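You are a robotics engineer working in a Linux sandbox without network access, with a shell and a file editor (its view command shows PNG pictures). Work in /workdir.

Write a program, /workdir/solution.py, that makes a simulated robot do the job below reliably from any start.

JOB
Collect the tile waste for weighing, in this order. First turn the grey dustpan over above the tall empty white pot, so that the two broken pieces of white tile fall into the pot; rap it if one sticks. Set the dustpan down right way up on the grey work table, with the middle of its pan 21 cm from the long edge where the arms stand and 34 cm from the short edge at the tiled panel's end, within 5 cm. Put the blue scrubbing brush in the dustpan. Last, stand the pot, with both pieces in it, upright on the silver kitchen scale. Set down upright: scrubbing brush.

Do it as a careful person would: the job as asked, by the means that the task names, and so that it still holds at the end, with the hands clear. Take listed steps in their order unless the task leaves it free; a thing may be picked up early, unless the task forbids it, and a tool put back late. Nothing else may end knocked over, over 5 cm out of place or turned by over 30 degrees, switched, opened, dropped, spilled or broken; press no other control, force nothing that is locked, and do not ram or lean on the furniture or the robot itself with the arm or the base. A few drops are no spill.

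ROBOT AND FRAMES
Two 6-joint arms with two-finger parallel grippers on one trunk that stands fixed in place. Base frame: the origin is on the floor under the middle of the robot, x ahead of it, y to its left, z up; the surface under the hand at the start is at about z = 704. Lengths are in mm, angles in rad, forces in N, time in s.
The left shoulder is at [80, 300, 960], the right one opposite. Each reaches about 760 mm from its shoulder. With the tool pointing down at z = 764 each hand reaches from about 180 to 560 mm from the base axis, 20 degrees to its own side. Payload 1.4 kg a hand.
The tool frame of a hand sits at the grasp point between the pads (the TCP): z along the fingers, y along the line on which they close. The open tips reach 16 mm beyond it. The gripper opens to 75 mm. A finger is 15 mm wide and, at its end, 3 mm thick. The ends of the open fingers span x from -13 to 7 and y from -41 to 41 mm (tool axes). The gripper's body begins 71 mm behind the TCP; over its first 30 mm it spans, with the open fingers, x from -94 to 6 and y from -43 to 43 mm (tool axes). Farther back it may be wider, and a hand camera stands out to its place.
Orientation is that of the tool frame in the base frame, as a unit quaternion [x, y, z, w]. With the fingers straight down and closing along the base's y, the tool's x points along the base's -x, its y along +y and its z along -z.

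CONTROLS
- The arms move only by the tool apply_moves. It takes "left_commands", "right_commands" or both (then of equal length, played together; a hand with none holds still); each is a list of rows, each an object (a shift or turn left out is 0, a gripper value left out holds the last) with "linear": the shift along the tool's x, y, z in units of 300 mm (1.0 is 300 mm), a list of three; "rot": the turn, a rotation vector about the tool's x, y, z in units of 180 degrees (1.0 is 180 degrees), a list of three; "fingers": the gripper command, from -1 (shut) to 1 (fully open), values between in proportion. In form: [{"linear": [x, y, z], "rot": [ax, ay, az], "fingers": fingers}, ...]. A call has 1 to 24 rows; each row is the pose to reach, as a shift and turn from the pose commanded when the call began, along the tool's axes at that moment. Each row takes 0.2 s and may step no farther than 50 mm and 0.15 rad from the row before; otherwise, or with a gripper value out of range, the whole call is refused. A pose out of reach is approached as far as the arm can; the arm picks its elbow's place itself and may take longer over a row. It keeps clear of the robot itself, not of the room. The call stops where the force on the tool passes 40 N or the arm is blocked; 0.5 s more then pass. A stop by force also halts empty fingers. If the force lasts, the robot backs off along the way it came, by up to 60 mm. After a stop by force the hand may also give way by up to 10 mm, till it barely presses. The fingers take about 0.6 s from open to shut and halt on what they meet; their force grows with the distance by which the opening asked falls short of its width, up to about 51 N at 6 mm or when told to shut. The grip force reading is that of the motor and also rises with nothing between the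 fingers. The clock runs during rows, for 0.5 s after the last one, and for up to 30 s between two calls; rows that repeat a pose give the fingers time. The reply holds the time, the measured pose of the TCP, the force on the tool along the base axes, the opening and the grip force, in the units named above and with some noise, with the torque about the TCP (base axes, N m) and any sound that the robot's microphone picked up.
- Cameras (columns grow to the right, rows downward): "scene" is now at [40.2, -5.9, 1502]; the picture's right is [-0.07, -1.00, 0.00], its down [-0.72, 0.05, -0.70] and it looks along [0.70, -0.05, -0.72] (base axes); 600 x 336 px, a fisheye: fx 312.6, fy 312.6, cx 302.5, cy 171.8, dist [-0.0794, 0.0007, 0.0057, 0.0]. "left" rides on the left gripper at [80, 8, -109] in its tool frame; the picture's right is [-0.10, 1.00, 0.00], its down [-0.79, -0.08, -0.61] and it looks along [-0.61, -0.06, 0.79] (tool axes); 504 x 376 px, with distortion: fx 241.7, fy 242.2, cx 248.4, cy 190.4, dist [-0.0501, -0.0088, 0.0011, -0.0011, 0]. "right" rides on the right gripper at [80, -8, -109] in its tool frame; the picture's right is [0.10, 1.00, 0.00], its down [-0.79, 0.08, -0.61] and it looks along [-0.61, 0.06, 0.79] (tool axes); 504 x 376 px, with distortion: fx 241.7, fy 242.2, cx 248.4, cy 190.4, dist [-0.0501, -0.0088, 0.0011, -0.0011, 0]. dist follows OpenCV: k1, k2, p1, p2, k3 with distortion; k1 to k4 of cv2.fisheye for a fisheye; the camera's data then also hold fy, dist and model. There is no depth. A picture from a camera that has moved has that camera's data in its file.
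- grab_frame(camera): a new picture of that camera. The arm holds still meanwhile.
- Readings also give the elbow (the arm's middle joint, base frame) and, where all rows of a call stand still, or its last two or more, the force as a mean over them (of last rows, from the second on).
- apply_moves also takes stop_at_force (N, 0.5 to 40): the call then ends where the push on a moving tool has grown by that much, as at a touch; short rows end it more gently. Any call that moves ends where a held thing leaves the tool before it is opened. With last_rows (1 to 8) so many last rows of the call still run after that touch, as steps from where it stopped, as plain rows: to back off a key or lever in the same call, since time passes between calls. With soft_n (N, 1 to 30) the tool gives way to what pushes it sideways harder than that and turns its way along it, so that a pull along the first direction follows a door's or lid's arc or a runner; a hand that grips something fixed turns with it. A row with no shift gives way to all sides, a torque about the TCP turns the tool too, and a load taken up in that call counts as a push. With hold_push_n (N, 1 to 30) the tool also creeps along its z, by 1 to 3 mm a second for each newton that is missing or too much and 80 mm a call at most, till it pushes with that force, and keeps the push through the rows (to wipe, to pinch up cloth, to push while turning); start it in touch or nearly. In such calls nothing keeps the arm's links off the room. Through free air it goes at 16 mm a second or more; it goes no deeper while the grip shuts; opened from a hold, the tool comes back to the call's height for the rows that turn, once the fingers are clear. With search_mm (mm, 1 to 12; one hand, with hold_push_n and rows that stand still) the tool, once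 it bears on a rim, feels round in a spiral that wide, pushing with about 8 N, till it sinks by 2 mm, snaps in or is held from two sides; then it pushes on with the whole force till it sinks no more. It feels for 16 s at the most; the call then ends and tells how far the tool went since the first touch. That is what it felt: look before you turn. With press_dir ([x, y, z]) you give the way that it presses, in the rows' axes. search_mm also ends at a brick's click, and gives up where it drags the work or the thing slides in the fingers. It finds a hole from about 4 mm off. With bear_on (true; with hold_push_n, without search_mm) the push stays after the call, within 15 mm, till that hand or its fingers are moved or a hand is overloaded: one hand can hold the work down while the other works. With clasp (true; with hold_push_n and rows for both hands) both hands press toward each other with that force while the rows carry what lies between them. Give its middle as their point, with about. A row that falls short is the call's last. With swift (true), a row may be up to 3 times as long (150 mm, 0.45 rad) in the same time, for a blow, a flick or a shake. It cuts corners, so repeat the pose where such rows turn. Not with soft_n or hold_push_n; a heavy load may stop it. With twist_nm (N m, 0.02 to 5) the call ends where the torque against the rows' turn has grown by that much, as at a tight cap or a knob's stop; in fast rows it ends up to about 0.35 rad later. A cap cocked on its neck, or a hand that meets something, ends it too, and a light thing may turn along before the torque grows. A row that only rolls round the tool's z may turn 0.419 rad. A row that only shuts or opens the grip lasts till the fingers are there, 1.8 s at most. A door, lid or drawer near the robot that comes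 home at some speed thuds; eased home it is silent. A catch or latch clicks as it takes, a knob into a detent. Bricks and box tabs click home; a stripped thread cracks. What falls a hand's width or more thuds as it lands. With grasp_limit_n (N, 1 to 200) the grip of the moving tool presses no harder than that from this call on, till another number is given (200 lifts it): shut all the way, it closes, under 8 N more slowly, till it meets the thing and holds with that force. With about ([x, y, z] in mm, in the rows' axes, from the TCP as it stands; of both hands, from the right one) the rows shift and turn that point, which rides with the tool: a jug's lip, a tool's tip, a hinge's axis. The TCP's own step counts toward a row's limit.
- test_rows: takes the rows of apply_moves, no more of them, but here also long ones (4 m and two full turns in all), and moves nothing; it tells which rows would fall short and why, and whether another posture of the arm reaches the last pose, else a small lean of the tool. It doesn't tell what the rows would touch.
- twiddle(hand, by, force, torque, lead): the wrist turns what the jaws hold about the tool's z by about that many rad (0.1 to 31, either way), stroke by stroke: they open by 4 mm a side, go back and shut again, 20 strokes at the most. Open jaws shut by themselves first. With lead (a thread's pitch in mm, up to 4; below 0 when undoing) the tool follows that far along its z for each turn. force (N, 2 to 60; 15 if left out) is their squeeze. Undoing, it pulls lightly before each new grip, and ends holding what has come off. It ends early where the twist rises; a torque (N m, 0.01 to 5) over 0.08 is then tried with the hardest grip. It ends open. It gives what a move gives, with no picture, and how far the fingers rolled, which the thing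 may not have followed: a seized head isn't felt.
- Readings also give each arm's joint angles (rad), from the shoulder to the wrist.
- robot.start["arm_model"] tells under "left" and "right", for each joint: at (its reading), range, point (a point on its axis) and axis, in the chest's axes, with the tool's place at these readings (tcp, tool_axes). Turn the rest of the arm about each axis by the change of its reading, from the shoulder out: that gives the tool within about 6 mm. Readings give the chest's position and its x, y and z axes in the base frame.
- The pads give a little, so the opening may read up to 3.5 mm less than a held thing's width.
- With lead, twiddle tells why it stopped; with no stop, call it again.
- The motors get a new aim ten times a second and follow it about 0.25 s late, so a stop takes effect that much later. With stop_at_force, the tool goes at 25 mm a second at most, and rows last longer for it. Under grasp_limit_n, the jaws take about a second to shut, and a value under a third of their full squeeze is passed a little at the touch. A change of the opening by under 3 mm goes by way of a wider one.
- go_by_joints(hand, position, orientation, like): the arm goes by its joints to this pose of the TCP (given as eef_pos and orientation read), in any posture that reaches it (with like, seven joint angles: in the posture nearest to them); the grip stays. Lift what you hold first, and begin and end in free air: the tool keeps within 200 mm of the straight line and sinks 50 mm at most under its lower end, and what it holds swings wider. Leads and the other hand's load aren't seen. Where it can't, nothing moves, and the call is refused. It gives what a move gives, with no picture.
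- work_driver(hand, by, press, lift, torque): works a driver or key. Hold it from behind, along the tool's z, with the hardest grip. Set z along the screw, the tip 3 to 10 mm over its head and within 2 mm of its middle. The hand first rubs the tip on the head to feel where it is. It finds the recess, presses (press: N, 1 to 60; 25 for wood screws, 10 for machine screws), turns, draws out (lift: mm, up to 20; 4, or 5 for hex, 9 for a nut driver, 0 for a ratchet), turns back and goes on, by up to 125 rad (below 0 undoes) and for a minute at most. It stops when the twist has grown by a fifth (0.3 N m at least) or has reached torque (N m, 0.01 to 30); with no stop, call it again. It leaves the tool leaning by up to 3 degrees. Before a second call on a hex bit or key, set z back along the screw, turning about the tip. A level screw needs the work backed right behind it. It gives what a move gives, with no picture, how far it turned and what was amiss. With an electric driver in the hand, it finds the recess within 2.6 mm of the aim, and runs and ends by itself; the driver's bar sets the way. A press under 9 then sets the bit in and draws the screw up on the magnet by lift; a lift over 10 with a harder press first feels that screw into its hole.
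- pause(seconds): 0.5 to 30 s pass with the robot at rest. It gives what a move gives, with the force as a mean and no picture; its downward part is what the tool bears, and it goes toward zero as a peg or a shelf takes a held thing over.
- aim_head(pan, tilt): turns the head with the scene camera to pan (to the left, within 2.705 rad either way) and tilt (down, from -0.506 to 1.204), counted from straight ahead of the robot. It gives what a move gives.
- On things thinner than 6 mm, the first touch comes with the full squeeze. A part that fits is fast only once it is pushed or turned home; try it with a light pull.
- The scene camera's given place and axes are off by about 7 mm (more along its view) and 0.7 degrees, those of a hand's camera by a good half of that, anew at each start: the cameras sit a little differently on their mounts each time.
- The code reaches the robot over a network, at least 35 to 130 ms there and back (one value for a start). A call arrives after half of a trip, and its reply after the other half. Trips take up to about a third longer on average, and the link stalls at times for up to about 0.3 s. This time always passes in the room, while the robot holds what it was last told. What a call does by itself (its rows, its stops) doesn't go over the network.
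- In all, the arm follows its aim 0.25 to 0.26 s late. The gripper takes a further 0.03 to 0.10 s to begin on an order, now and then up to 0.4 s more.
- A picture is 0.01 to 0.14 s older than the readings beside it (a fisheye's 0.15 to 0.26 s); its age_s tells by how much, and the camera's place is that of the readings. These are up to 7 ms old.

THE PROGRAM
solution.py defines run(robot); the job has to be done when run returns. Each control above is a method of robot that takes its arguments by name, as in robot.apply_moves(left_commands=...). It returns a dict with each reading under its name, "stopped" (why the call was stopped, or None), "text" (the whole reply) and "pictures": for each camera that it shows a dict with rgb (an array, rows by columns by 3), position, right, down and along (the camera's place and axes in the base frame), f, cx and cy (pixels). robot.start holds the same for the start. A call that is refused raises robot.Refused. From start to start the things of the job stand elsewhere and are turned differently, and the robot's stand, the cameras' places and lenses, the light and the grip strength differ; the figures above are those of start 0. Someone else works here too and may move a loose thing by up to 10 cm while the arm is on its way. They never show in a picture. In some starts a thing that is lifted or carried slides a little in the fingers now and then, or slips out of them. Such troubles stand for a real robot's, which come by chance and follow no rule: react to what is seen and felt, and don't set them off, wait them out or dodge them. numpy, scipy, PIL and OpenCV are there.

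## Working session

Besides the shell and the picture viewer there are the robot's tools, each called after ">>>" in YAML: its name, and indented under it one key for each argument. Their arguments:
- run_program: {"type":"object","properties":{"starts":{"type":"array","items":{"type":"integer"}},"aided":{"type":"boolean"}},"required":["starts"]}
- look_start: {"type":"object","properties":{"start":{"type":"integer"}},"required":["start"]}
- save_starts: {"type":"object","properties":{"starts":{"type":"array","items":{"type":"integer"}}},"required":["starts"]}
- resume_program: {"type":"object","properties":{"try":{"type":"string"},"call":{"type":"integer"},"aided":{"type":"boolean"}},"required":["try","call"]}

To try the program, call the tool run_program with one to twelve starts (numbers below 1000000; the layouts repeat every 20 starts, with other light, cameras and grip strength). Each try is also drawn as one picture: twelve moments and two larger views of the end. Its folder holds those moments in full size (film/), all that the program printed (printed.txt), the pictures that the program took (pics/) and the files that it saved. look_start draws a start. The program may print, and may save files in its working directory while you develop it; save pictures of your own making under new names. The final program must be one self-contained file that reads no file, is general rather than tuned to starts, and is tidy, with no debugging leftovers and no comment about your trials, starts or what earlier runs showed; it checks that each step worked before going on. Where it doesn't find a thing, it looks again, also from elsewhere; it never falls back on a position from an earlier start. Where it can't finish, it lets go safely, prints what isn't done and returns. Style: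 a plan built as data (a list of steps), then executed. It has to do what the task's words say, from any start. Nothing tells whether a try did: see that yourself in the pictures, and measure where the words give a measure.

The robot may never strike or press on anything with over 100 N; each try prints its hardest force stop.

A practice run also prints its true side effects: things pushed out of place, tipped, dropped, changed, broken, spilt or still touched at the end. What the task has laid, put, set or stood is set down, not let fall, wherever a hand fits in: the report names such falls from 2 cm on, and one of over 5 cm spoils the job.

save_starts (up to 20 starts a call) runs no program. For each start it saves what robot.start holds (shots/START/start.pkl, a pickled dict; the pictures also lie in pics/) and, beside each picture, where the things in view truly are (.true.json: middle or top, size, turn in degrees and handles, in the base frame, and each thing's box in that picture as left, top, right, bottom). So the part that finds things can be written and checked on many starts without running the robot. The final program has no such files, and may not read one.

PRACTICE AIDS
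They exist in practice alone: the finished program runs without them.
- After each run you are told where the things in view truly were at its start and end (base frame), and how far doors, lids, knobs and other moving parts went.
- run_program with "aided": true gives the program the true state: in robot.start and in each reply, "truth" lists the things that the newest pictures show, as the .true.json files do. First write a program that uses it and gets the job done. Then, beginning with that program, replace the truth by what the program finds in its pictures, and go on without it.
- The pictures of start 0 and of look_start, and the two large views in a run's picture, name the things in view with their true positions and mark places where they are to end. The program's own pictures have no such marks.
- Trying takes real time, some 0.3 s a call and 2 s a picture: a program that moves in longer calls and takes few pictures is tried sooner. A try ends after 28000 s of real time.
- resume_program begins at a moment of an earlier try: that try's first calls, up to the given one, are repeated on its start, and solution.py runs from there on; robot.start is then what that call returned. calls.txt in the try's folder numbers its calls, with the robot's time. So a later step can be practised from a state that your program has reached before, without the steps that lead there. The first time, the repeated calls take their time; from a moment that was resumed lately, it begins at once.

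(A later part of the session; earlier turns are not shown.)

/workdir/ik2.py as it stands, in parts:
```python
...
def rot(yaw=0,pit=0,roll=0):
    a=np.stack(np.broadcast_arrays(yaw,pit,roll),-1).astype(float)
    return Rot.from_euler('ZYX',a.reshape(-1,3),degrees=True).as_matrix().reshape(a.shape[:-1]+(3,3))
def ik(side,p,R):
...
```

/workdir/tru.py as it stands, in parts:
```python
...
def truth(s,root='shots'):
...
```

```bash
cd /workdir; cat > s2.py <<'E'
from ik2 import *
np.set_printoptions(precision=2,suppress=True,linewidth=200)
G=np.array([-105,0,47.])
ys=np.arange(-180,180,5)
# pot straight ahead of the base at radius r; tool = Rp @ Rx(beta) Ry(alpha) D
for r in [350,400,450,500,550,600,680]:
  print('r',r)
  for al,be in [(-35,0),(-35,30),(-35,-30),(-35,45),(-35,-45),(-15,45),(-15,-45),(-45,0),(-45,-30)]:
   for ph in [0,25]:
    line=''
    for th in [20,35,45,55,70,90,110]:
      Rp=rot(ys,th,ph)
      P=np.array([133,-35,0]) if ph==0 else np.array([133,-90,0])
      p=np.array([60+r,300,845])+Rp@(G-P)
      q,m=ik(1,p,Rp@rot(0,0,be)@rot(0,al,0)@D)
      ok=ys[m>0.08]
      line+='%16s'%('-' if not len(ok) else '%d(%.2f)'%(ys[m.argmax()],m.max()))
    if line.count(' -  ')+line.endswith('-')<3: print('  al %d be %d roll %d'%(al,be,ph),'\t',line)
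E
python3 s2.py
```

```text
r 350
  al -35 be 0 roll 25 	        -40(0.58)       -60(0.37)       -75(0.28)       -85(0.25)       -95(0.24)      -110(0.29)      -120(0.26)
  al -35 be 30 roll 0 	        -35(0.69)       -50(0.54)       -60(0.44)       -70(0.37)       -85(0.29)       155(0.32)       170(0.28)
  al -35 be 30 roll 25 	        -10(0.58)       -30(0.74)       -35(0.62)       -45(0.52)       -55(0.40)       175(0.31)      -180(0.36)
  al -35 be -30 roll 0 	         40(0.58)        55(0.47)        65(0.40)        75(0.35)        85(0.28)      -165(0.30)      -180(0.29)
  al -35 be 45 roll 0 	        -15(0.52)       -35(0.67)       -45(0.60)       -55(0.46)       -65(0.39)       -80(0.33)       175(0.32)
  al -35 be 45 roll 25 	        -10(0.43)       -20(0.67)       -25(0.69)       -30(0.58)       -35(0.42)      -175(0.32)      -175(0.43)
  al -35 be -45 roll 0 	         30(0.47)        45(0.58)        55(0.52)        60(0.44)        75(0.34)        90(0.30)       170(0.34)
  al -35 be -45 roll 25 	         50(0.34)        70(0.24)        80(0.19)        90(0.18)       105(0.23)      -160(0.29)      -175(0.25)
  al -15 be 45 roll 0 	        -25(0.58)       -45(0.72)       -50(0.67)       -55(0.57)       -65(0.47)       -80(0.23)               -
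  al -15 be 45 roll 25 	        -20(0.41)       -30(0.55)       -35(0.53)       -35(0.44)       -40(0.35)      -175(0.23)      -175(0.11)
  al -15 be -45 roll 0 	         35(0.52)        55(0.63)        60(0.60)        65(0.58)        75(0.47)        90(0.23)               -
  al -15 be -45 roll 25 	         60(0.43)        75(0.36)        85(0.36)        90(0.30)       105(0.35)       120(0.23)               -
  al -45 be 0 roll 0 	         -5(0.41)        -5(0.17)               -               -       120(0.09)       130(0.24)      -150(0.40)
  al -45 be 0 roll 25 	        -30(0.58)       -40(0.36)       -60(0.20)       -85(0.13)      -100(0.14)      -110(0.25)      -125(0.41)
  al -45 be -30 roll 0 	         35(0.53)        50(0.42)        60(0.33)        70(0.26)        85(0.21)      -165(0.27)      -175(0.44)
r 400
  al -35 be 0 roll 25 	        -35(0.64)       -55(0.35)       -80(0.22)       -85(0.16)       -95(0.19)       150(0.34)       155(0.27)
  al -35 be 30 roll 0 	        -35(0.80)       -50(0.57)       -60(0.43)       -70(0.34)       -85(0.25)       150(0.31)       155(0.27)
  al -35 be 30 roll 25 	        -10(0.65)       -25(0.75)       -35(0.66)       -45(0.50)       -55(0.38)       170(0.30)       175(0.36)
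  al -35 be -30 roll 0 	         40(0.69)        55(0.53)        65(0.44)        75(0.35)        85(0.33)      -160(0.28)      -170(0.29)
  al -35 be 45 roll 0 	        -10(0.64)       -35(0.75)       -45(0.61)       -50(0.47)       -65(0.37)       165(0.31)       170(0.33)
  al -35 be 45 roll 25 	         -5(0.48)       -20(0.76)       -20(0.73)       -25(0.60)       -35(0.41)      -180(0.26)      -180(0.43)
  al -35 be -45 roll 0 	         20(0.60)        45(0.70)        50(0.57)        60(0.49)        70(0.40)        85(0.28)      -180(0.33)
  al -35 be -45 roll 25 	         45(0.45)        70(0.27)        80(0.21)        90(0.20)       100(0.23)      -155(0.34)       125(0.27)
  al -15 be 45 roll 0 	        -25(0.71)       -40(0.73)       -50(0.66)       -55(0.59)       -65(0.44)       165(0.23)               -
  al -15 be 45 roll 25 	        -20(0.48)       -30(0.57)       -35(0.50)       -35(0.45)       -40(0.37)       -45(0.23)      -180(0.12)
  al -15 be -45 roll 0 	         30(0.62)        50(0.74)        55(0.63)        60(0.54)        70(0.47)      -170(0.23)               -
  al -15 be -45 roll 25 	         60(0.48)        75(0.39)        85(0.36)        90(0.36)       100(0.39)       115(0.23)               -
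  al -45 be 0 roll 25 	        -25(0.68)       -35(0.37)       -55(0.15)               -      -100(0.10)       150(0.26)       160(0.43)
  al -45 be -30 roll 0 	         40(0.67)        50(0.51)        60(0.38)        70(0.28)        85(0.24)      -160(0.26)      -165(0.44)
r 450
  al -35 be 0 roll 25 	        -30(0.66)       -50(0.28)               -               -      -100(0.09)       145(0.31)       155(0.26)
  al -35 be 30 roll 0 	        -35(0.86)       -50(0.55)       -65(0.40)       -75(0.29)       -85(0.22)       150(0.28)       155(0.27)
  al -35 be 30 roll 25 	        -10(0.76)       -25(0.79)       -35(0.66)       -45(0.49)       -55(0.28)       170(0.30)       165(0.36)
  al -35 be -30 roll 0 	         40(0.80)        55(0.56)        65(0.44)        75(0.34)        85(0.28)      -155(0.31)      -160(0.27)
  al -35 be 45 roll 0 	        -10(0.75)       -35(0.78)       -45(0.61)       -55(0.45)       -65(0.33)       160(0.28)       165(0.32)
  al -35 be 45 roll 25 	        -10(0.56)       -20(0.76)       -20(0.74)       -25(0.60)       -35(0.35)      -180(0.32)      -180(0.45)
  al -35 be -45 roll 0 	         15(0.70)        40(0.73)        50(0.62)        55(0.46)        70(0.34)        80(0.31)      -175(0.34)
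  al -35 be -45 roll 25 	         40(0.53)        70(0.27)        85(0.21)        90(0.18)       100(0.23)       110(0.32)      -160(0.25)
  al -15 be 45 roll 0 	        -25(0.84)       -40(0.74)       -50(0.65)       -55(0.57)       -65(0.37)       160(0.23)               -
  al -15 be 45 roll 25 	        -25(0.58)       -30(0.58)       -30(0.49)       -35(0.47)       -35(0.35)      -180(0.23)      -180(0.10)
  al -15 be -45 roll 0 	         35(0.73)        50(0.77)        55(0.68)        60(0.59)        70(0.41)      -165(0.23)               -
  al -15 be -45 roll 25 	         65(0.52)        75(0.38)        85(0.35)        90(0.35)        95(0.31)       110(0.23)               -
  al -45 be -30 roll 0 	         40(0.76)        50(0.55)        60(0.39)        75(0.28)        85(0.22)        95(0.21)      -160(0.45)
r 500
  al -35 be 30 roll 0 	        -35(0.88)       -55(0.50)       -70(0.30)       -80(0.16)       -90(0.09)       145(0.21)       150(0.27)
  al -35 be 30 roll 25 	        -15(0.86)       -25(0.79)       -35(0.62)       -45(0.44)       -60(0.16)       170(0.23)       170(0.38)
  al -35 be -30 roll 0 	         40(0.87)        55(0.56)        65(0.40)        75(0.32)        85(0.25)      -155(0.21)      -155(0.27)
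  al -35 be 45 roll 0 	        -10(0.88)       -35(0.78)       -45(0.60)       -55(0.44)       -70(0.20)       160(0.28)       160(0.32)
  al -35 be 45 roll 25 	        -10(0.65)       -20(0.75)       -20(0.75)       -25(0.55)       -40(0.29)      -180(0.30)       175(0.43)
  al -35 be -45 roll 0 	         20(0.82)        40(0.77)        50(0.63)        55(0.45)        70(0.30)        80(0.21)      -170(0.34)
  al -35 be -45 roll 25 	         40(0.57)        65(0.24)        85(0.14)        95(0.13)       100(0.19)       105(0.26)      -155(0.26)
  al -15 be 45 roll 0 	        -35(0.96)       -45(0.73)       -50(0.64)       -55(0.50)       -65(0.32)       155(0.20)               -
  al -15 be 45 roll 25 	        -30(0.68)       -30(0.59)       -30(0.50)       -35(0.43)       -35(0.34)       175(0.22)      -180(0.12)
  al -15 be -45 roll 0 	         35(0.89)        50(0.75)        55(0.65)        60(0.56)        65(0.39)      -165(0.23)               -
  al -15 be -45 roll 25 	         65(0.50)        80(0.36)        85(0.34)        90(0.32)        95(0.33)       105(0.23)               -
  al -45 be -30 roll 0 	         15(0.86)        45(0.56)        65(0.36)        75(0.23)        85(0.14)        95(0.19)      -155(0.45)
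r 550
  al -35 be 30 roll 25 	        -20(1.00)       -30(0.76)       -40(0.56)       -50(0.30)               -       165(0.18)       165(0.36)
  al -35 be -30 roll 0 	         40(0.88)        60(0.52)        70(0.34)        80(0.22)        85(0.13)      -155(0.14)      -155(0.27)
  al -35 be 45 roll 0 	        -20(1.00)       -35(0.74)       -50(0.51)       -60(0.34)               -       160(0.21)       160(0.33)
  al -35 be 45 roll 25 	        -15(0.79)       -20(0.74)       -20(0.73)       -30(0.49)               -      -180(0.26)       175(0.44)
  al -35 be -45 roll 0 	         20(0.96)        40(0.77)        50(0.60)        60(0.43)        70(0.27)        80(0.14)      -165(0.33)
  al -35 be -45 roll 25 	         40(0.57)        60(0.15)               -               -       100(0.11)       105(0.26)      -150(0.26)
  al -15 be 45 roll 0 	        -35(0.98)       -45(0.74)       -50(0.54)       -60(0.39)       -70(0.13)       155(0.23)               -
  al -15 be 45 roll 25 	        -30(0.68)       -30(0.60)       -30(0.51)       -30(0.44)               -       175(0.23)       175(0.10)
  al -15 be -45 roll 0 	         40(0.97)        50(0.74)        55(0.63)        60(0.52)        65(0.33)        75(0.15)               -
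  al -15 be -45 roll 25 	         65(0.45)        80(0.27)        85(0.22)        90(0.24)        95(0.28)       100(0.23)               -
r 600
  al -35 be 30 roll 25 	        -20(1.00)       -30(0.74)       -45(0.37)               -               -       170(0.12)       165(0.38)
  al -35 be 45 roll 25 	        -15(0.80)       -15(0.74)       -20(0.62)       -35(0.28)               -      -180(0.10)       175(0.45)
  al -35 be -45 roll 0 	         30(1.06)        40(0.73)        50(0.52)        60(0.34)        75(0.12)               -      -160(0.32)
  al -15 be 45 roll 0 	        -35(0.94)       -50(0.62)       -55(0.44)       -70(0.15)               -       155(0.11)               -
  al -15 be 45 roll 25 	        -30(0.68)       -30(0.60)       -30(0.52)       -40(0.25)               -       175(0.18)       175(0.10)
  al -15 be -45 roll 0 	         40(0.97)        50(0.73)        55(0.57)        60(0.43)        70(0.22)               -               -
r 680
```

```bash
cd /workdir; cat > lib0.py <<'E'
import numpy as np, pickle
from scipy.spatial.transform import Rotation as Rot, Slerp
np.set_printoptions(precision=1,suppress=True,linewidth=200)
D=np.diag([-1,1,-1.])
def rot(yaw=0,pit=0,roll=0): return Rot.from_euler('ZYX',[yaw,pit,roll],degrees=True).as_matrix()
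class X:
    def __init__(s,robot):
        s.robot=robot; s.r=robot.start; s.log=[]; s.truth={}
        if 'left_eef_pos' not in s.r: s.r=robot.pause(seconds=0.5)
        s.note(robot.start)
    def note(s,r):
        t=r.get('truth') or []
        if isinstance(t,dict): t=t['things']
        out={}
        for x in t:
            n=x['name']+(' top' if 'top' in x else '')
            if n=='broken tile piece': n='tri' if x['size'][0]>80 else 'quad'
            out[n]=x
        s.truth.update(out); return out
    def pose(s,h): return np.array(s.r[h+'_eef_pos']),Rot.from_quat(s.r[h+'_orientation']).as_matrix()
    def path(s,h,poses,f=None,mm=30,rad=0.1,**kw):
        p0,R0=s.pose(h); P=[];pa,Ra=p0,R0
        for p,R in poses:
            p=np.array(p,float); rv=Rot.from_matrix(Ra.T@R).as_rotvec()
            n=int(max(1,np.ceil(np.linalg.norm(p-pa)/mm),np.ceil(np.linalg.norm(rv)/rad)))
            P+=[(pa+(p-pa)*k/n,Ra@Rot.from_rotvec(rv*k/n).as_matrix()) for k in range(1,n+1)]
            pa,Ra=p,R
        for i in range(0,len(P),24):
            rows=[{'linear':list(R0.T@(p-p0)/300),'rot':list(Rot.from_matrix(R0.T@R).as_rotvec()/np.pi)} for p,R in P[i:i+24]]
            if f is not None:
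                for r in rows: r['fingers']=f
            s.r=s.robot.apply_moves(**{h+'_commands':rows},**kw)
            if s.r['stopped']: break
            p0,R0=P[i:i+24][-1]
        p1,R1=s.pose(h)
        print(h,'to',pa,'err',p1-pa,np.degrees(Rot.from_matrix(R1@Ra.T).as_rotvec()),s.r['stopped'],'t',s.r['time_s'],'F',s.r[h+'_wrist_force'],s.r[h+'_torque'],'w',s.r[h+'_gripper_width'],[l for l in s.r['text'].split('\n') if 'sound' in l or 'hear' in l or 'short' in l])
    def go(s,h,p,R,f=None,**kw): s.path(h,[(p,R)],f,**kw)
    def grip(s,h,f,**kw):
        s.r=s.robot.apply_moves(**{h+'_commands':[{'fingers':f}]*2},**kw); print('grip',s.r[h+'_gripper_width'],s.r[h+'_gripper_force'],s.r['stopped'],s.r[h+'_wrist_force'])
    def pic(s,c,show=()):
        r=s.robot.grab_frame(camera=c); t=s.note(r); s.log.append(dict(cam=c,pic=r['pictures'][c],truth=t,r={k:v for k,v in s.r.items() if k not in('pictures','truth')}))
        pickle.dump(s.log,open('log.pkl','wb'))
        if show: print('   ',c,'|'.join(f"{n} {t[n].get('centre',t[n].get('top'))} y{t[n].get('yaw')} t{t[n].get('tilt')} {t[n].get('handles','')}" for n in show if n in t))
        return t
    def park(s,h):
        g=1 if h=='left' else -1
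        s.path(h,[([340,430*g,950],rot(25*g,-30)@D),([230,580*g,980],rot(60*g,-30)@D)],mm=45,rad=0.14)
E
cat > e.py <<'E'
def run(robot):
    s=X(robot); S=('dustpan','tri','quad')
    s.r=robot.aim_head(pan=0,tilt=1.1); s.park('right'); s.pic('scene',S)
    o=np.array(s.truth['dustpan top']['top']); o[2]=704
    G=np.array([-108,0,45.]); Rg=rot(0,-30)@D
    s.go('left',o+G-Rg[:,2]*80,Rg,1); s.pic('left')
    s.go('left',o+G+Rg[:,2]*3,Rg,mm=15); s.pic('left')
    s.grip('left',-1); s.pic('left',S)
    p,R=s.pose('left')
    s.go('left',p+[0,0,40],R,mm=10); s.pic('left',S); s.pic('scene',S)
    p=p+[0,0,150]
    s.go('left',p,R,mm=20); s.pic('left',S)
    for a in [15,20,25,30,35,40,45,50]:
        s.go('left',p,rot(0,0,a)@R,rad=0.03); s.pic('left',S)
    s.pic('scene',S)
E
cat lib0.py e.py > solution.py
```

```text
(no output)
```

>>> run_program:
  starts: [0]
  aided: true

```text
start 0: the program ran to its end; ended at 26 s after 31 calls; force stops 0; side effects: dustpan tipped; dustpan is still touched; picture: runs/004_start0/film.png
truly, at the start (base frame, mm): dustpan middle [442.0, 205.0, 736.0], turned 0.0 degrees; mixing pot middle [442.0, -35.0, 769.0], turned -3.0 degrees; broken tile piece middle [550.0, 162.0, 714.0], turned -90.0 degrees; broken tile piece middle [462.0, 170.0, 711.0], turned -90.0 degrees; work table front strip top [380.0, -20.0, 704.0], turned -90.0 degrees; scrubbing brush middle [342.0, 474.0, 746.0], turned -160.0 degrees; dustpan top [480.0, 205.0, 709.0], turned 0.0 degrees; kitchen scale pan top [398.0, -265.0, 722.0], turned -90.0 degrees; kitchen scale middle [380.0, -265.0, 713.0], turned -90.0 degrees; kitchen scale tare button middle [294.0, -320.0, 723.0], slid to -0.0 (shut 0.0, open 2.0); rubber mallet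 middle [600.0, -175.0, 733.0], turned -87.0 degrees; tiling sponge middle [630.0, 475.0, 727.0]; notched spreader middle [600.0, -574.0, 739.0], turned -86.0 degrees; suction lifter middle [380.0, -690.0, 760.0], turned -90.0 degrees
truly, at the end (base frame, mm): dustpan middle [447.0, 214.0, 895.0], turned -1.0 degrees; mixing pot middle [442.0, -35.0, 769.0], turned -3.0 degrees; broken tile piece middle [549.0, 160.0, 792.0], turned -152.0 degrees; work table front strip top [380.0, -20.0, 704.0], turned -90.0 degrees; scrubbing brush middle [342.0, 474.0, 746.0], turned -160.0 degrees; kitchen scale pan top [398.0, -265.0, 722.0], turned -90.0 degrees; lifter lever middle [359.0, -690.0, 766.0], turned to 48.0 degrees (shut 48.0, open 0.0); suction lifter middle [380.0, -690.0, 760.0], turned -90.0 degrees; tiling sponge middle [630.0, 475.0, 727.0]; grout float middle [380.0, -870.0, 739.0], turned -98.0 degrees
truly, parts that move: kitchen scale tare button slides from 0 (shut) to 2 (open) mm: -0 at the start, -0 to -0 on the way, -0 at the end; lifter lever turns from 48 (shut) to 0 (open) degrees: 48 at the start, 48 to 48 on the way, 48 at the end
.0] w 21.9 []
    left dustpan [431.0, 210.0, 876.0] y0.0 t3 [[313.0, 210.0, 899.0]]|tri [537.0, 168.0, 847.0] y-91.0 t2 |quad [449.0, 176.0, 849.0] y-91.0 t3 
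left to [372.1 203.8 898.8] err [ 1.2 -0.5  6.8] [-1.1 -0.9 -0.7] None t 15.1 F [-3.5, 1.9, -4.4] [-0.11, 0.35, -0.04] w 21.9 []
    left dustpan [443.0, 210.0, 893.0] y-1.0 t16 [[325.0, 207.0, 910.0]]|tri [550.0, 173.0, 860.0] y-91.0 t16 |quad [463.0, 182.0, 860.0] y-91.0 t16 
left to [372.1 203.8 898.8] err [ 1.9 -1.4  0.9] [-0.3 -0.1 -0.2] None t 16.6 F [-1.9, 2.9, -5.0] [-0.07, 0.39, -0.1] w 21.9 []
    left dustpan [444.0, 211.0, 888.0] y-1.0 t22 [[326.0, 205.0, 905.0]]|tri [547.0, 143.0, 836.0] y-98.0 t21 |quad [456.0, 137.0, 832.0] y-77.0 t22 
left to [372.1 203.8 898.8] err [ 1.6 -0.7 -0.4] [-0.3  0.2 -0.1] None t 18.1 F [-1.9, 3.7, -3.3] [-0.07, 0.34, -0.04] w 21.9 []
    left dustpan [444.0, 212.0, 887.0] y0.0 t27 [[326.0, 205.0, 905.0]]|tri [547.0, 149.0, 829.0] y-98.0 t26 |quad [456.0, 143.0, 825.0] y-77.0 t27 
left to [372.1 203.8 898.8] err [ 2.2 -1.3  0.4] [-0.3 -0.1  0.3] None t 19.6 F [2.9, -1.3, -3.0] [-0.1, 0.49, -0.03] w 21.9 []
    left dustpan [446.0, 212.0, 889.0] y0.0 t32 [[327.0, 203.0, 905.0]]|tri [550.0, 155.0, 827.0] y-98.0 t31 |quad [458.0, 149.0, 822.0] y-76.0 t32 
left to [372.1 203.8 898.8] err [ 0.4  0.  -0.1] [-0.4 -0.3  0.1] None t 21.1 F [-0.8, 3.9, -1.2] [-0.05, 0.51, -0.07] w 21.9 []
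    left dustpan [444.0, 214.0, 890.0] y0.0 t37 [[326.0, 205.0, 905.0]]|tri [548.0, 162.0, 824.0] y-99.0 t36 |quad [456.0, 157.0, 817.0] y-75.0 t37 
left to [372.1 203.8 898.8] err [ 0.2 -0.8 -0.5] [-0.5  0.4  0.4] None t 22.5 F [-3.1, 3.2, -4.7] [-0.08, 0.5, -0.06] w 21.9 []
    left dustpan [445.0, 214.0, 890.0] y0.0 t41 [[326.0, 203.0, 906.0]]|tri [547.0, 143.0, 798.0] y-146.0 t39 |quad [456.0, 163.0, 813.0] y-75.0 t41 
left to [372.1 203.8 898.8] err [ 1.1 -0.3 -0.7] [-0.2 -0.1  0.5] None t 24.0 F [-2.1, 4.3, -3.7] [-0.11, 0.42, -0.04] w 21.9 []
    left dustpan [446.0, 215.0, 892.0] y0.0 t47 [[328.0, 202.0, 905.0]]|tri [549.0, 153.0, 794.0] y-149.0 t44 |quad [458.0, 171.0, 810.0] y-73.0 t47 
left to [372.1 203.8 898.8] err [ 1.1 -0.3  0.6] [-0.2 -0.1  0.1] None t 25.4 F [-0.6, 2.2, -1.0] [-0.14, 0.45, -0.04] w 21.9 []
    left dustpan [447.0, 214.0, 895.0] y-1.0 t52 [[328.0, 202.0, 906.0]]|tri [549.0, 160.0, 792.0] y-152.0 t49 |quad [459.0, 178.0, 809.0] y-72.0 t52 
    scene dustpan [447.0, 214.0, 895.0] y-1.0 t52 [[328.0, 202.0, 906.0]]|tri [549.0, 160.0, 792.0] y-152.0 t49
```

```bash
cd /workdir; head -14 runs/004_start0/printed.txt; cat > mont.py <<'E'
import sys,pickle,cv2,numpy as np
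def mont(run,idx,cols=3,scale=1.0,out='pics/a.png'):
    L=pickle.load(open(f'{run}/log.pkl','rb')); ims=[]
    for i in idx:
        e=L[i]; im=e['pic']['rgb'][:,:,::-1]
        if e['cam']!='scene': im=im[::-1,::-1]
        else: im=cv2.resize(im[30:300,120:482],(504,376),interpolation=cv2.INTER_CUBIC)
        im=cv2.resize(np.ascontiguousarray(im),None,fx=scale,fy=scale,interpolation=cv2.INTER_CUBIC); cv2.putText(im,str(i),(5,20),0,.7,(0,255,255),2); ims.append(im)
    while len(ims)%cols: ims.append(ims[0]*0)
    cv2.imwrite(out,np.vstack([np.hstack(ims[i:i+cols]) for i in range(0,len(ims),cols)]))
if __name__=='__main__':
    mont(sys.argv[1],eval(sys.argv[2]),int(sys.argv[3]) if len(sys.argv)>3 else 3,float(sys.argv[4]) if len(sys.argv)>4 else 1.0)
E
python3 mont.py runs/004_start0 "[2,3,4,8,14,15]"
```

```text
right to [ 230. -580.  980.] err [ 0.3  0.4 -0.5] [-0.3 -0.   0.2] None t 3.9 F [-2.1, 4.1, -4.0] [-0.14, -0.02, -0.03] w 74.8 []
    scene dustpan [442.0, 205.0, 736.0] y0.0 t0 [[324.0, 205.0, 753.0]]|tri [550.0, 162.0, 714.0] y-90.0 t4 |quad [462.0, 170.0, 711.0] y-90.0 t0 
left to [332.  205.  818.3] err [ 0.8  0.4 -0.7] [-0.1  0.7  0.1] None t 5.7 F [5.9, -2.9, -1.0] [-0.02, 0.14, -0.04] w 75.1 []
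left to [373.5 205.  746.4] err [-2.6 -0.5  2. ] [ 0.  -0.7  0.4] None t 7.6 F [-2.8, 0.0, 1.5] [0.02, 0.05, 0.04] w 75.1 []
grip 22.0 50.9 None [-2.7, -0.2, 4.7]
    left dustpan [442.0, 207.0, 736.0] y0.0 t0 [[324.0, 208.0, 753.0]]|tri [550.0, 163.0, 714.0] y-91.0 t4 |quad [462.0, 172.0, 711.0] y-91.0 t0 
left to [372.1 203.8 788.8] err [-16.7   5.6 -15. ] [ 1.2  4.1 -0. ] None t 10.4 F [-0.4, -0.6, -6.1] [0.0, 0.14, 0.0] w 21.9 []
    left dustpan [423.0, 213.0, 755.0] y0.0 t5 [[307.0, 213.0, 781.0]]|tri [529.0, 172.0, 722.0] y-91.0 t2 |quad [442.0, 179.0, 727.0] y-90.0 t5 
    scene dustpan [423.0, 213.0, 755.0] y0.0 t5 [[307.0, 213.0, 781.0]]|tri [529.0, 172.0, 722.0] y-91.0 t2 |quad [442.0, 179.0, 727.0] y-90.0 t5 
left to [372.1 203.8 898.8] err [-9.9  2.2 -5.5] [ 0.2  1.7 -0.4] None t 12.6 F [-2.0, 1.4, -7.1] [-0.05, 0.24, 0.0] w 21.9 []
    left dustpan [431.0, 210.0, 876.0] y0.0 t3 [[313.0, 210.0, 899.0]]|tri [537.0, 168.0, 847.0] y-91.0 t2 |quad [449.0, 176.0, 849.0] y-91.0 t3 
left to [372.1 203.8 898.8] err [ 1.2 -0.5  6.8] [-1.1 -0.9 -0.7] None t 15.1 F [-3.5, 1.9, -4.4] [-0.11, 0.35, -0.04] w 21.9 []
    left dustpan [443.0, 210.0, 893.0] y-1.0 t16 [[325.0, 207.0, 910.0]]|tri [550.0, 173.0, 860.0] y-91.0 t16 |quad [463.0, 182.0, 860.0] y-91.0 t16 
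left to [372.1 203.8 898.8] err [ 1.9 -1.4  0.9] [-0.3 -0.1 -0.2] None t 16.6 F [-1.9, 2.9, -5.0] [-0.07, 0.39, -0.1] w 21.9 []
```

View /workdir/pics/a.png

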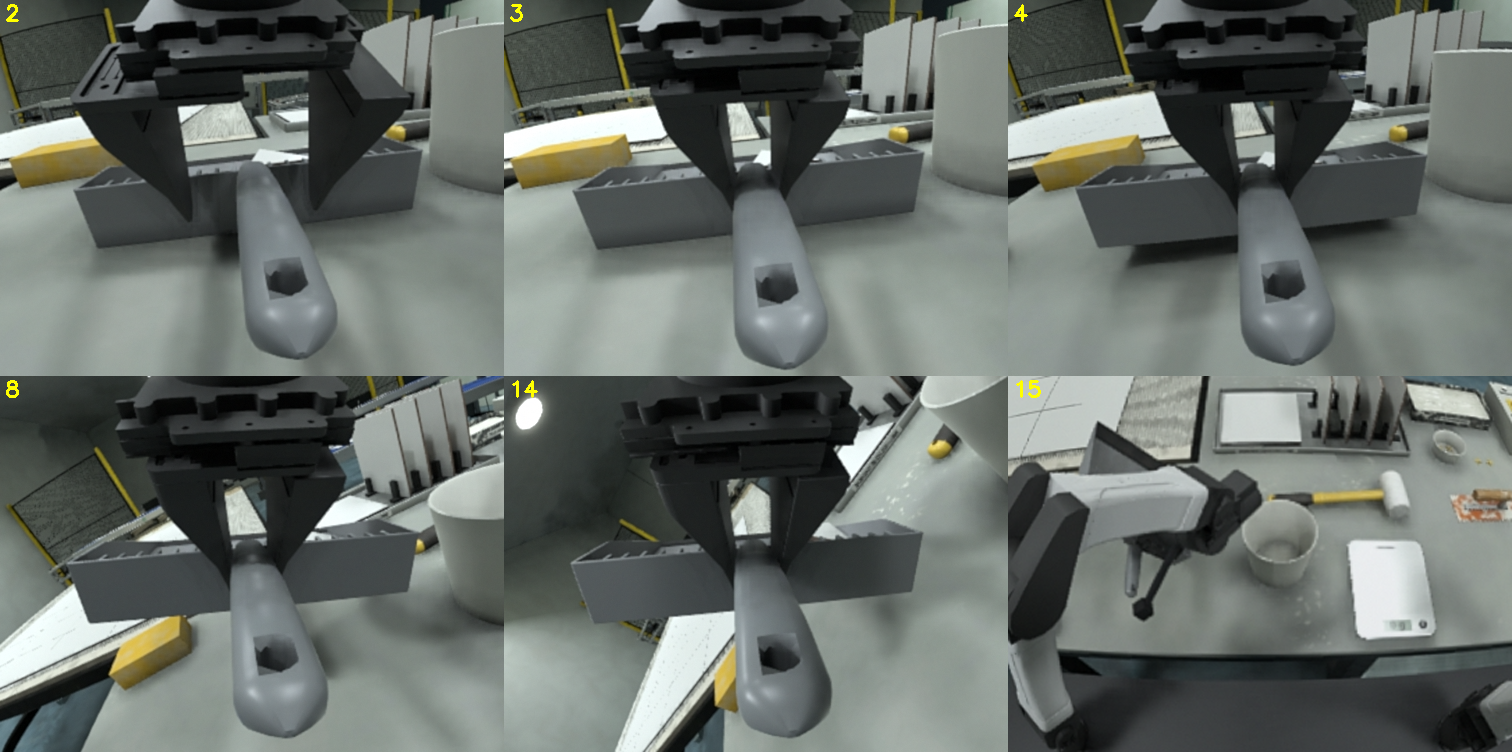

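```bash
cd /workdir; cat > s3.py <<'E'
from ik2 import *
G=np.array([-108,0,47.])
ys=np.arange(-180,180,5)
for r in [450,560,680]:
  for al,be in [(-40,0),(-25,0),(-30,-30),(-30,30)]:
   for sg in [1,-1]:
    for th in [-25,-10]:
     line=''
     for ph in [30,60,90,105,120,135,150]:
      Rp=rot(ys,th,ph*sg)
      P=np.array([-45,-122*sg,46])
      p=np.array([60+r,300,860 if ph>60 else 890])+Rp@(G-P)
      q,m=ik(1,p,Rp@rot(0,0,be)@rot(0,al,0)@D)
      ok=ys[m>0.05]
      line+='%12s'%('-' if not len(ok) else '%d(%.2f)'%(ys[m.argmax()],m.max()))
     if not line[-36:-24].endswith(' -'): print('r %d al %d be %d sg %d pitch %d'%(r,al,be,sg,th),'\t',line)
E
python3 s3.py
```

```text
r 680 al -30 be -30 sg 1 pitch -25 	     15(1.31)   -10(1.26)   -70(0.94)   -90(0.63)  -115(0.21)           -           -
r 680 al -30 be -30 sg 1 pitch -10 	     30(0.77)   -15(0.52)   -35(1.06)   -30(0.85)   -20(0.43)           -           -
r 680 al -30 be 30 sg -1 pitch -25 	    -15(1.31)    10(1.26)    70(0.94)    90(0.63)   115(0.21)           -           -
r 680 al -30 be 30 sg -1 pitch -10 	    -30(0.77)    15(0.52)    35(1.06)    30(0.85)    20(0.43)           -           -
```

```bash
cd /workdir; cat > s3.py <<'E'
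from ik2 import *
G=np.array([-108,0,47.])
ys=np.arange(-180,180,5)
for r in [450,560,680]:
  for al,be in [(-40,0),(-10,0),(-35,-35),(-10,-35)]:
   for sg in [1]:
    for th in [-15,0,15,30]:
     line=''
     for ph in [60,90,105,120,135,150]:
      Rp=rot(ys,th,ph*sg)
      P=np.array([-45 if th<10 else 20,-122*sg,46])
      p=np.array([60+r,300,860 if ph>60 else 890])+Rp@(G-P)
      q,m=ik(1,p,Rp@rot(0,0,be)@rot(0,al,0)@D)
      ok=ys[m>0.05]
      line+='%11s'%('-' if not len(ok) else '%d(%.2f)'%(ys[m.argmax()],m.max()))
     print('r %d al %d be %d p %d'%(r,al,be,th),'\t',line)
E
python3 s3.py
```

```text
r 450 al -40 be 0 p -15 	   -65(0.73)          -          -          -          -          -
r 450 al -40 be 0 p 0 	   -10(0.77)  -95(0.27)          -          -          -          -
r 450 al -40 be 0 p 15 	   -15(0.91)  -15(0.49)  -90(0.12)          -          -          -
r 450 al -40 be 0 p 30 	   -20(0.92)  -15(0.56)   -5(0.29)          -          -          -
r 450 al -10 be 0 p -15 	   -30(0.83) -125(0.16)          -          -          -          -
r 450 al -10 be 0 p 0 	   -45(0.96) -125(0.32)          -          -          -          -
r 450 al -10 be 0 p 15 	   -40(0.80)  -35(0.32)          -          -          -          -
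r 450 al -10 be 0 p 30 	   -45(0.69)  -30(0.25)          -          -          -          -
r 450 al -35 be -35 p -15 	   -40(0.97)  -75(0.63)  -85(0.43)          -          -          -
r 450 al -35 be -35 p 0 	   -25(1.04)  -20(0.79)  -25(0.57)  -25(0.36)          -          -
r 450 al -35 be -35 p 15 	   -30(0.63)  -25(0.92)  -25(0.67)  -25(0.46)  -15(0.15)          -
r 450 al -35 be -35 p 30 	   -55(0.22)  -35(0.91)  -35(0.78)  -30(0.59)  -25(0.32)          -
r 450 al -10 be -35 p -15 	   -35(0.94)  -30(0.77)  -95(0.53) -115(0.28)          -          -
r 450 al -10 be -35 p 0 	   -55(0.60)  -45(0.92)  -45(0.65)  -45(0.41)          -          -
r 450 al -10 be -35 p 15 	   -80(0.42)  -50(0.87)  -45(0.62)  -45(0.36)          -          -
r 450 al -10 be -35 p 30 	   -85(0.35)  -55(0.74)  -50(0.57)  -45(0.34)          -          -
r 560 al -40 be 0 p -15 	   -60(0.90)          -          -          -          -          -
r 560 al -40 be 0 p 0 	   -20(1.05)  -90(0.46)          -          -          -          -
r 560 al -40 be 0 p 15 	   -20(0.98)  -10(0.52)  -95(0.20)          -          -          -
r 560 al -40 be 0 p 30 	   -25(0.86)  -10(0.55)    0(0.32)          -          -          -
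r 560 al -10 be 0 p -15 	   -45(1.07) -120(0.45)          -          -          -          -
r 560 al -10 be 0 p 0 	   -45(0.94) -120(0.49)          -          -          -          -
r 560 al -10 be 0 p 15 	   -40(0.81)  -30(0.33)          -          -          -          -
r 560 al -10 be 0 p 30 	   -45(0.68)  -25(0.26) -115(0.15)          -          -          -
r 560 al -35 be -35 p -15 	   -30(1.29)  -60(0.89)  -80(0.63)          -          -          -
r 560 al -35 be -35 p 0 	   -20(0.92)  -30(1.11)  -30(0.90)  -25(0.51)          -          -
r 560 al -35 be -35 p 15 	   -25(0.42)  -30(1.02)  -30(0.83)  -25(0.62)  -10(0.22)          -
r 560 al -35 be -35 p 30 	           -  -35(0.82)  -30(0.80)  -25(0.60)  -15(0.36)          -
r 560 al -10 be -35 p -15 	   -30(0.78)  -45(1.09)  -45(0.85) -115(0.48)          -          -
r 560 al -10 be -35 p 0 	           -  -50(0.99)  -50(0.85)  -45(0.55)          -          -
r 560 al -10 be -35 p 15 	           -  -45(0.85)  -45(0.69)  -40(0.48)          -          -
r 560 al -10 be -35 p 30 	           -  -50(0.73)  -45(0.56)  -40(0.32) -125(0.15)          -
r 680 al -40 be 0 p -15 	   -20(1.05)  -95(0.47)          -          -          -          -
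r 680 al -40 be 0 p 0 	   -30(0.95)  -35(0.49)  -95(0.23)          -          -          -
r 680 al -40 be 0 p 15 	   -30(0.77)  -10(0.52) -100(0.20)  -80(0.09)          -          -
r 680 al -40 be 0 p 30 	           -  -10(0.55)    0(0.27)          -          -          -
r 680 al -10 be 0 p -15 	   -45(0.72) -110(0.78) -125(0.38) -125(0.07)          -          -
r 680 al -10 be 0 p 0 	           -  -35(0.49) -130(0.37)          -          -          -
r 680 al -10 be 0 p 15 	           -  -25(0.34) -120(0.50) -115(0.06)          -          -
r 680 al -10 be 0 p 30 	           -  -25(0.21) -130(0.28) -120(0.12)          -          -
r 680 al -35 be -35 p -15 	    -5(0.98)  -30(1.14)  -75(0.81)  -15(0.42)          -          -
r 680 al -35 be -35 p 0 	           -  -35(1.03)  -30(0.89)  -25(0.62)  -25(0.22)          -
r 680 al -35 be -35 p 15 	           -  -35(0.84)  -25(0.83)  -20(0.60)   -5(0.21)          -
r 680 al -35 be -35 p 30 	           -          -  -35(0.65)  -20(0.60)  -10(0.35)          -
r 680 al -10 be -35 p -15 	           -  -50(1.07)  -50(0.99) -110(0.69) -130(0.23)          -
r 680 al -10 be -35 p 0 	           -  -65(0.75)  -50(0.82)  -45(0.61) -135(0.24)          -
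r 680 al -10 be -35 p 15 	           -  -60(0.60)  -45(0.70)  -35(0.45) -120(0.42)          -
r 680 al -10 be -35 p 30 	           -  -75(0.28)  -45(0.53)  -35(0.34) -130(0.19)          -
```

```bash
cd /workdir; cat > e.py <<'E'
def run(robot):
    s=X(robot); S=('dustpan','tri','quad')
    s.r=robot.aim_head(pan=0,tilt=1.1)
    s.go('left',[400,90,900],rot(0,-15)@D,1)
    s.go('right',[400,-120,960],rot(85,-45)@D,1); s.pic('right')
    s.go('left',[400,90,900],rot(90,-15)@D,1); s.pic('right')
    s.go('left',[350,200,900],rot(0,-15)@D,1)
    s.go('right',[300,-260,900],rot(45,-25)@D,1); s.pic('scene',S)
    o=np.array(s.truth['dustpan top']['top']); o[2]=704
    G=np.array([-112,0,45.]); Rg=rot(0,0,-35)@rot(0,-25)@D
    s.go('left',o+G-Rg[:,2]*80,Rg,0.4); s.pic('left')
    s.go('left',o+G+Rg[:,2]*3,Rg,mm=15); s.pic('left',S)
    s.grip('left',-1); s.pic('left',S)
    p,R=s.pose('left')
    s.go('left',p+[0,0,50],rot(0,-8)@R,mm=10); s.pic('left',S); s.pic('scene',S)
    p=p+[0,0,150]
    s.go('left',p,rot(0,-10)@R,mm=20); s.pic('left',S)
    for th,a in [(-25,0),(-30,0),(-30,30),(-30,45),(-25,60)]:
        s.go('left',p,rot(0,th,a)@R,rad=0.03); s.pic('left',S)
    s.pic('scene',S)
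E
cat lib0.py e.py > solution.py
```

```text
(no output)
```

>>> run_program:
  starts: [0]
  aided: true

```text
start 0: the program ran to its end; ended at 40 s after 31 calls; force stops 0; side effects: dustpan is still touched; picture: runs/005_start0/film.png
truly, at the start (base frame, mm): dustpan middle [442.0, 205.0, 736.0], turned 0.0 degrees; mixing pot middle [442.0, -35.0, 769.0], turned -3.0 degrees; broken tile piece middle [550.0, 162.0, 714.0], turned -90.0 degrees; broken tile piece middle [462.0, 170.0, 711.0], turned -90.0 degrees; work table front strip top [380.0, -20.0, 704.0], turned -90.0 degrees; scrubbing brush middle [342.0, 474.0, 746.0], turned -160.0 degrees; dustpan top [480.0, 205.0, 709.0], turned 0.0 degrees; kitchen scale pan top [398.0, -265.0, 722.0], turned -90.0 degrees; kitchen scale middle [380.0, -265.0, 713.0], turned -90.0 degrees; kitchen scale tare button middle [294.0, -320.0, 723.0], slid to -0.0 (shut 0.0, open 2.0); rubber mallet middle [600.0, -175.0, 733.0], turned -87.0 degrees; tiling sponge middle [630.0, 475.0, 727.0]; notched spreader middle [600.0, -574.0, 739.0], turned -86.0 degrees; suction lifter middle [380.0, -690.0, 760.0], turned -90.0 degrees
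truly, at the end (base frame, mm): dustpan middle [439.0, 220.0, 887.0], turned 14.0 degrees; mixing pot middle [442.0, -35.0, 769.0], turned -3.0 degrees; work table front strip top [380.0, -20.0, 704.0], turned -90.0 degrees; scrubbing brush middle [342.0, 474.0, 746.0], turned -160.0 degrees; kitchen scale pan top [398.0, -265.0, 722.0], turned -90.0 degrees; kitchen scale tare button middle [294.0, -320.0, 723.0], slid to -0.0 (shut 0.0, open 2.0); kitchen scale middle [380.0, -265.0, 713.0], turned -90.0 degrees; rubber mallet middle [600.0, -175.0, 733.0], turned -87.0 degrees; tiling sponge middle [630.0, 475.0, 727.0]
truly, parts that move: kitchen scale tare button slides from 0 (shut) to 2 (open) mm: -0 at the start, -0 to -0 on the way, -0 at the end
 0.01, -0.06] w 52.8 []
    left dustpan [442.0, 205.0, 736.0] y0.0 t0 [[324.0, 205.0, 753.0]]|tri [550.0, 162.0, 714.0] y-90.0 t4 |quad [462.0, 170.0, 711.0] y-90.0 t0 
grip 29.9 50.9 None [-1.5, 0.2, 3.3]
    left dustpan [442.0, 206.0, 736.0] y0.0 t0 [[324.0, 206.0, 753.0]]|tri [550.0, 163.0, 714.0] y-90.0 t4 |quad [463.0, 171.0, 711.0] y-90.0 t0 
left to [368.2 201.6 797.7] err [-17.    3.6 -17.6] [1.1 5.6 1.2] None t 24.3 F [4.4, 0.6, -8.5] [-0.01, 0.21, 0.0] w 29.9 []
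    left dustpan [425.0, 211.0, 769.0] y1.0 t3 [[306.0, 209.0, 782.0]]|tri [534.0, 171.0, 751.0] y-89.0 t6 |quad [447.0, 177.0, 745.0] y-89.0 t3 
    scene dustpan [425.0, 211.0, 769.0] y1.0 t3 [[306.0, 209.0, 782.0]]|tri [534.0, 171.0, 751.0] y-89.0 t6 |quad [447.0, 177.0, 745.0] y-89.0 t3 
left to [368.2 201.6 897.7] err [-12.6   2.5  -6.5] [0.4 1.1 0.5] None t 26.2 F [3.6, 0.1, -6.2] [0.1, 0.35, 0.09] w 29.9 []
    left dustpan [429.0, 208.0, 887.0] y0.0 t9 [[309.0, 208.0, 886.0]]|tri [539.0, 166.0, 881.0] y-90.0 t13 |quad [453.0, 173.0, 866.0] y-90.0 t9 
left to [368.2 201.6 897.7] err [ 2.  -0.9  0.7] [-0.5  0.4 -0.1] None t 28.9 F [4.3, 0.1, -4.6] [0.04, 0.29, 0.01] w 29.9 []
    left dustpan [442.0, 205.0, 912.0] y0.0 t24 [[327.0, 205.0, 879.0]]|tri [483.0, 163.0, 904.0] y-90.0 t25 |quad [435.0, 169.0, 882.0] y-82.0 t25 
left to [368.2 201.6 897.7] err [ 1.6 -0.1  0. ] [-0.4  0.2 -0. ] None t 30.4 F [1.3, -0.1, -0.6] [-0.01, 0.48, 0.05] w 29.9 []
    left dustpan [439.0, 205.0, 918.0] y0.0 t29 [[328.0, 205.0, 874.0]]|tri [480.0, 163.0, 913.0] y-91.0 t30 |quad [435.0, 169.0, 887.0] y-82.0 t30 
left to [368.2 201.6 897.7] err [-7.2  2.7 -6.6] [ 1.4 -0.6 -2.1] None t 34.6 F [2.3, 2.0, -5.3] [-0.14, 0.22, -0.01] w 29.9 []
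    left dustpan [427.0, 209.0, 914.0] y-5.0 t43 [[317.0, 210.0, 869.0]]|tri [483.0, 153.0, 876.0] y-78.0 t44 |quad [439.0, 148.0, 845.0] y-69.0 t44 
left to [368.2 201.6 897.7] err [3.7 0.  7.4] [ 0.7 -1.1 -1.2] None t 37.0 F [-3.4, 5.3, -4.6] [0.0, 0.26, -0.14] w 21.7 []
    left dustpan [440.0, 212.0, 889.0] y4.0 t13 [[325.0, 200.0, 918.0]]|tri [478.0, 144.0, 846.0] y-87.0 t13 |quad [425.0, 130.0, 850.0] y-78.0 t13 
left to [368.2 201.6 897.7] err [ 4.1 -3.2  5.2] [-1.9 -0.7  0. ] None t 39.7 F [-1.2, 1.6, -4.3] [-0.07, 0.22, -0.05] w 21.7 []
    left dustpan [439.0, 220.0, 887.0] y14.0 t25 [[329.0, 187.0, 921.0]]|tri [481.0, 167.0, 829.0] y-81.0 t24 |quad [430.0, 145.0, 833.0] y-71.0 t24 
    scene dustpan [439.0, 220.0, 887.0] y14.0 t25 [[329.0, 187.0, 921.0]]
```

```bash
cd /workdir; R=$(ls -d runs/* | tail -1); cut -c1-220 $R/printed.txt | head -24; python3 mont.py $R "[0,1,3,4,5,8,7,13,14]"
```

```text
left to [400.  90. 900.] err [-1.7  1.9  1.6] [-0.4  0.1 -0.3] None t 3.2 F [-6.9, 3.9, -2.2] [-0.06, 0.0, -0.07] w 75.1 []
right to [ 400. -120.  960.] err [-0.5 -2.8  0.1] [-0.6 -0.2 -0.6] None t 7.2 F [-0.6, -1.6, 0.1] [-0.04, 0.01, 0.0] w 74.8 []
left to [400.  90. 900.] err [2.3 1.5 1. ] [ 0.5 -0.4 -5.3] None t 11.1 F [-4.0, 2.2, -1.1] [0.0, -0.03, -0.04] w 75.1 ['left hand out of reach, approached as far as the arm can: row 16 (row 16: joint 6 at its end (1 is 
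left to [350. 200. 900.] err [-1.4 -1.9 -3.7] [0.2 0.7 0.6] None t 14.8 F [4.0, -3.5, 1.4] [0.02, 0.04, 0.05] w 75.1 []
right to [ 300. -260.  900.] err [ 3.5  4.3 -0.6] [0.8 0.1 1.1] None t 16.9 F [-0.2, 1.0, -1.4] [0.04, -0.08, 0.09] w 74.8 []
    scene dustpan [442.0, 205.0, 736.0] y0.0 t0 [[324.0, 205.0, 753.0]]|tri [550.0, 162.0, 714.0] y-90.0 t4 |quad [462.0, 170.0, 711.0] y-90.0 t0 
left to [334.2 246.6 808.4] err [ 2.4 -0.1  3. ] [ 0.1 -0.5 -0.1] None t 19.0 F [-1.1, -2.0, 3.1] [0.13, 0.05, 0.07] w 52.8 []
left to [369.3 203.4 746.8] err [-2.5  0.3  0.4] [-0.7  0.1 -0.4] None t 20.9 F [-2.1, 1.9, 2.0] [-0.03, 0.01, -0.06] w 52.8 []
    left dustpan [442.0, 205.0, 736.0] y0.0 t0 [[324.0, 205.0, 753.0]]|tri [550.0, 162.0, 714.0] y-90.0 t4 |quad [462.0, 170.0, 711.0] y-90.0 t0 
grip 29.9 50.9 None [-1.5, 0.2, 3.3]
    left dustpan [442.0, 206.0, 736.0] y0.0 t0 [[324.0, 206.0, 753.0]]|tri [550.0, 163.0, 714.0] y-90.0 t4 |quad [463.0, 171.0, 711.0] y-90.0 t0 
left to [368.2 201.6 797.7] err [-17.    3.6 -17.6] [1.1 5.6 1.2] None t 24.3 F [4.4, 0.6, -8.5] [-0.01, 0.21, 0.0] w 29.9 []
    left dustpan [425.0, 211.0, 769.0] y1.0 t3 [[306.0, 209.0, 782.0]]|tri [534.0, 171.0, 751.0] y-89.0 t6 |quad [447.0, 177.0, 745.0] y-89.0 t3 
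    scene dustpan [425.0, 211.0, 769.0] y1.0 t3 [[306.0, 209.0, 782.0]]|tri [534.0, 171.0, 751.0] y-89.0 t6 |quad [447.0, 177.0, 745.0] y-89.0 t3 
left to [368.2 201.6 897.7] err [-12.6   2.5  -6.5] [0.4 1.1 0.5] None t 26.2 F [3.6, 0.1, -6.2] [0.1, 0.35, 0.09] w 29.9 []
    left dustpan [429.0, 208.0, 887.0] y0.0 t9 [[309.0, 208.0, 886.0]]|tri [539.0, 166.0, 881.0] y-90.0 t13 |quad [453.0, 173.0, 866.0] y-90.0 t9 
left to [368.2 201.6 897.7] err [ 2.  -0.9  0.7] [-0.5  0.4 -0.1] None t 28.9 F [4.3, 0.1, -4.6] [0.04, 0.29, 0.01] w 29.9 []
    left dustpan [442.0, 205.0, 912.0] y0.0 t24 [[327.0, 205.0, 879.0]]|tri [483.0, 163.0, 904.0] y-90.0 t25 |quad [435.0, 169.0, 882.0] y-82.0 t25 
left to [368.2 201.6 897.7] err [ 1.6 -0.1  0. ] [-0.4  0.2 -0. ] None t 30.4 F [1.3, -0.1, -0.6] [-0.01, 0.48, 0.05] w 29.9 []
    left dustpan [439.0, 205.0, 918.0] y0.0 t29 [[328.0, 205.0, 874.0]]|tri [480.0, 163.0, 913.0] y-91.0 t30 |quad [435.0, 169.0, 887.0] y-82.0 t30 
left to [368.2 201.6 897.7] err [-7.2  2.7 -6.6] [ 1.4 -0.6 -2.1] None t 34.6 F [2.3, 2.0, -5.3] [-0.14, 0.22, -0.01] w 29.9 []
    left dustpan [427.0, 209.0, 914.0] y-5.0 t43 [[317.0, 210.0, 869.0]]|tri [483.0, 153.0, 876.0] y-78.0 t44 |quad [439.0, 148.0, 845.0] y-69.0 t44 
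left to [368.2 201.6 897.7] err [3.7 0.  7.4] [ 0.7 -1.1 -1.2] None t 37.0 F [-3.4, 5.3, -4.6] [0.0, 0.26, -0.14] w 21.7 []
    left dustpan [440.0, 212.0, 889.0] y4.0 t13 [[325.0, 200.0, 918.0]]|tri [478.0, 144.0, 846.0] y-87.0 t13 |quad [425.0, 130.0, 850.0] y-78.0 t13 
```

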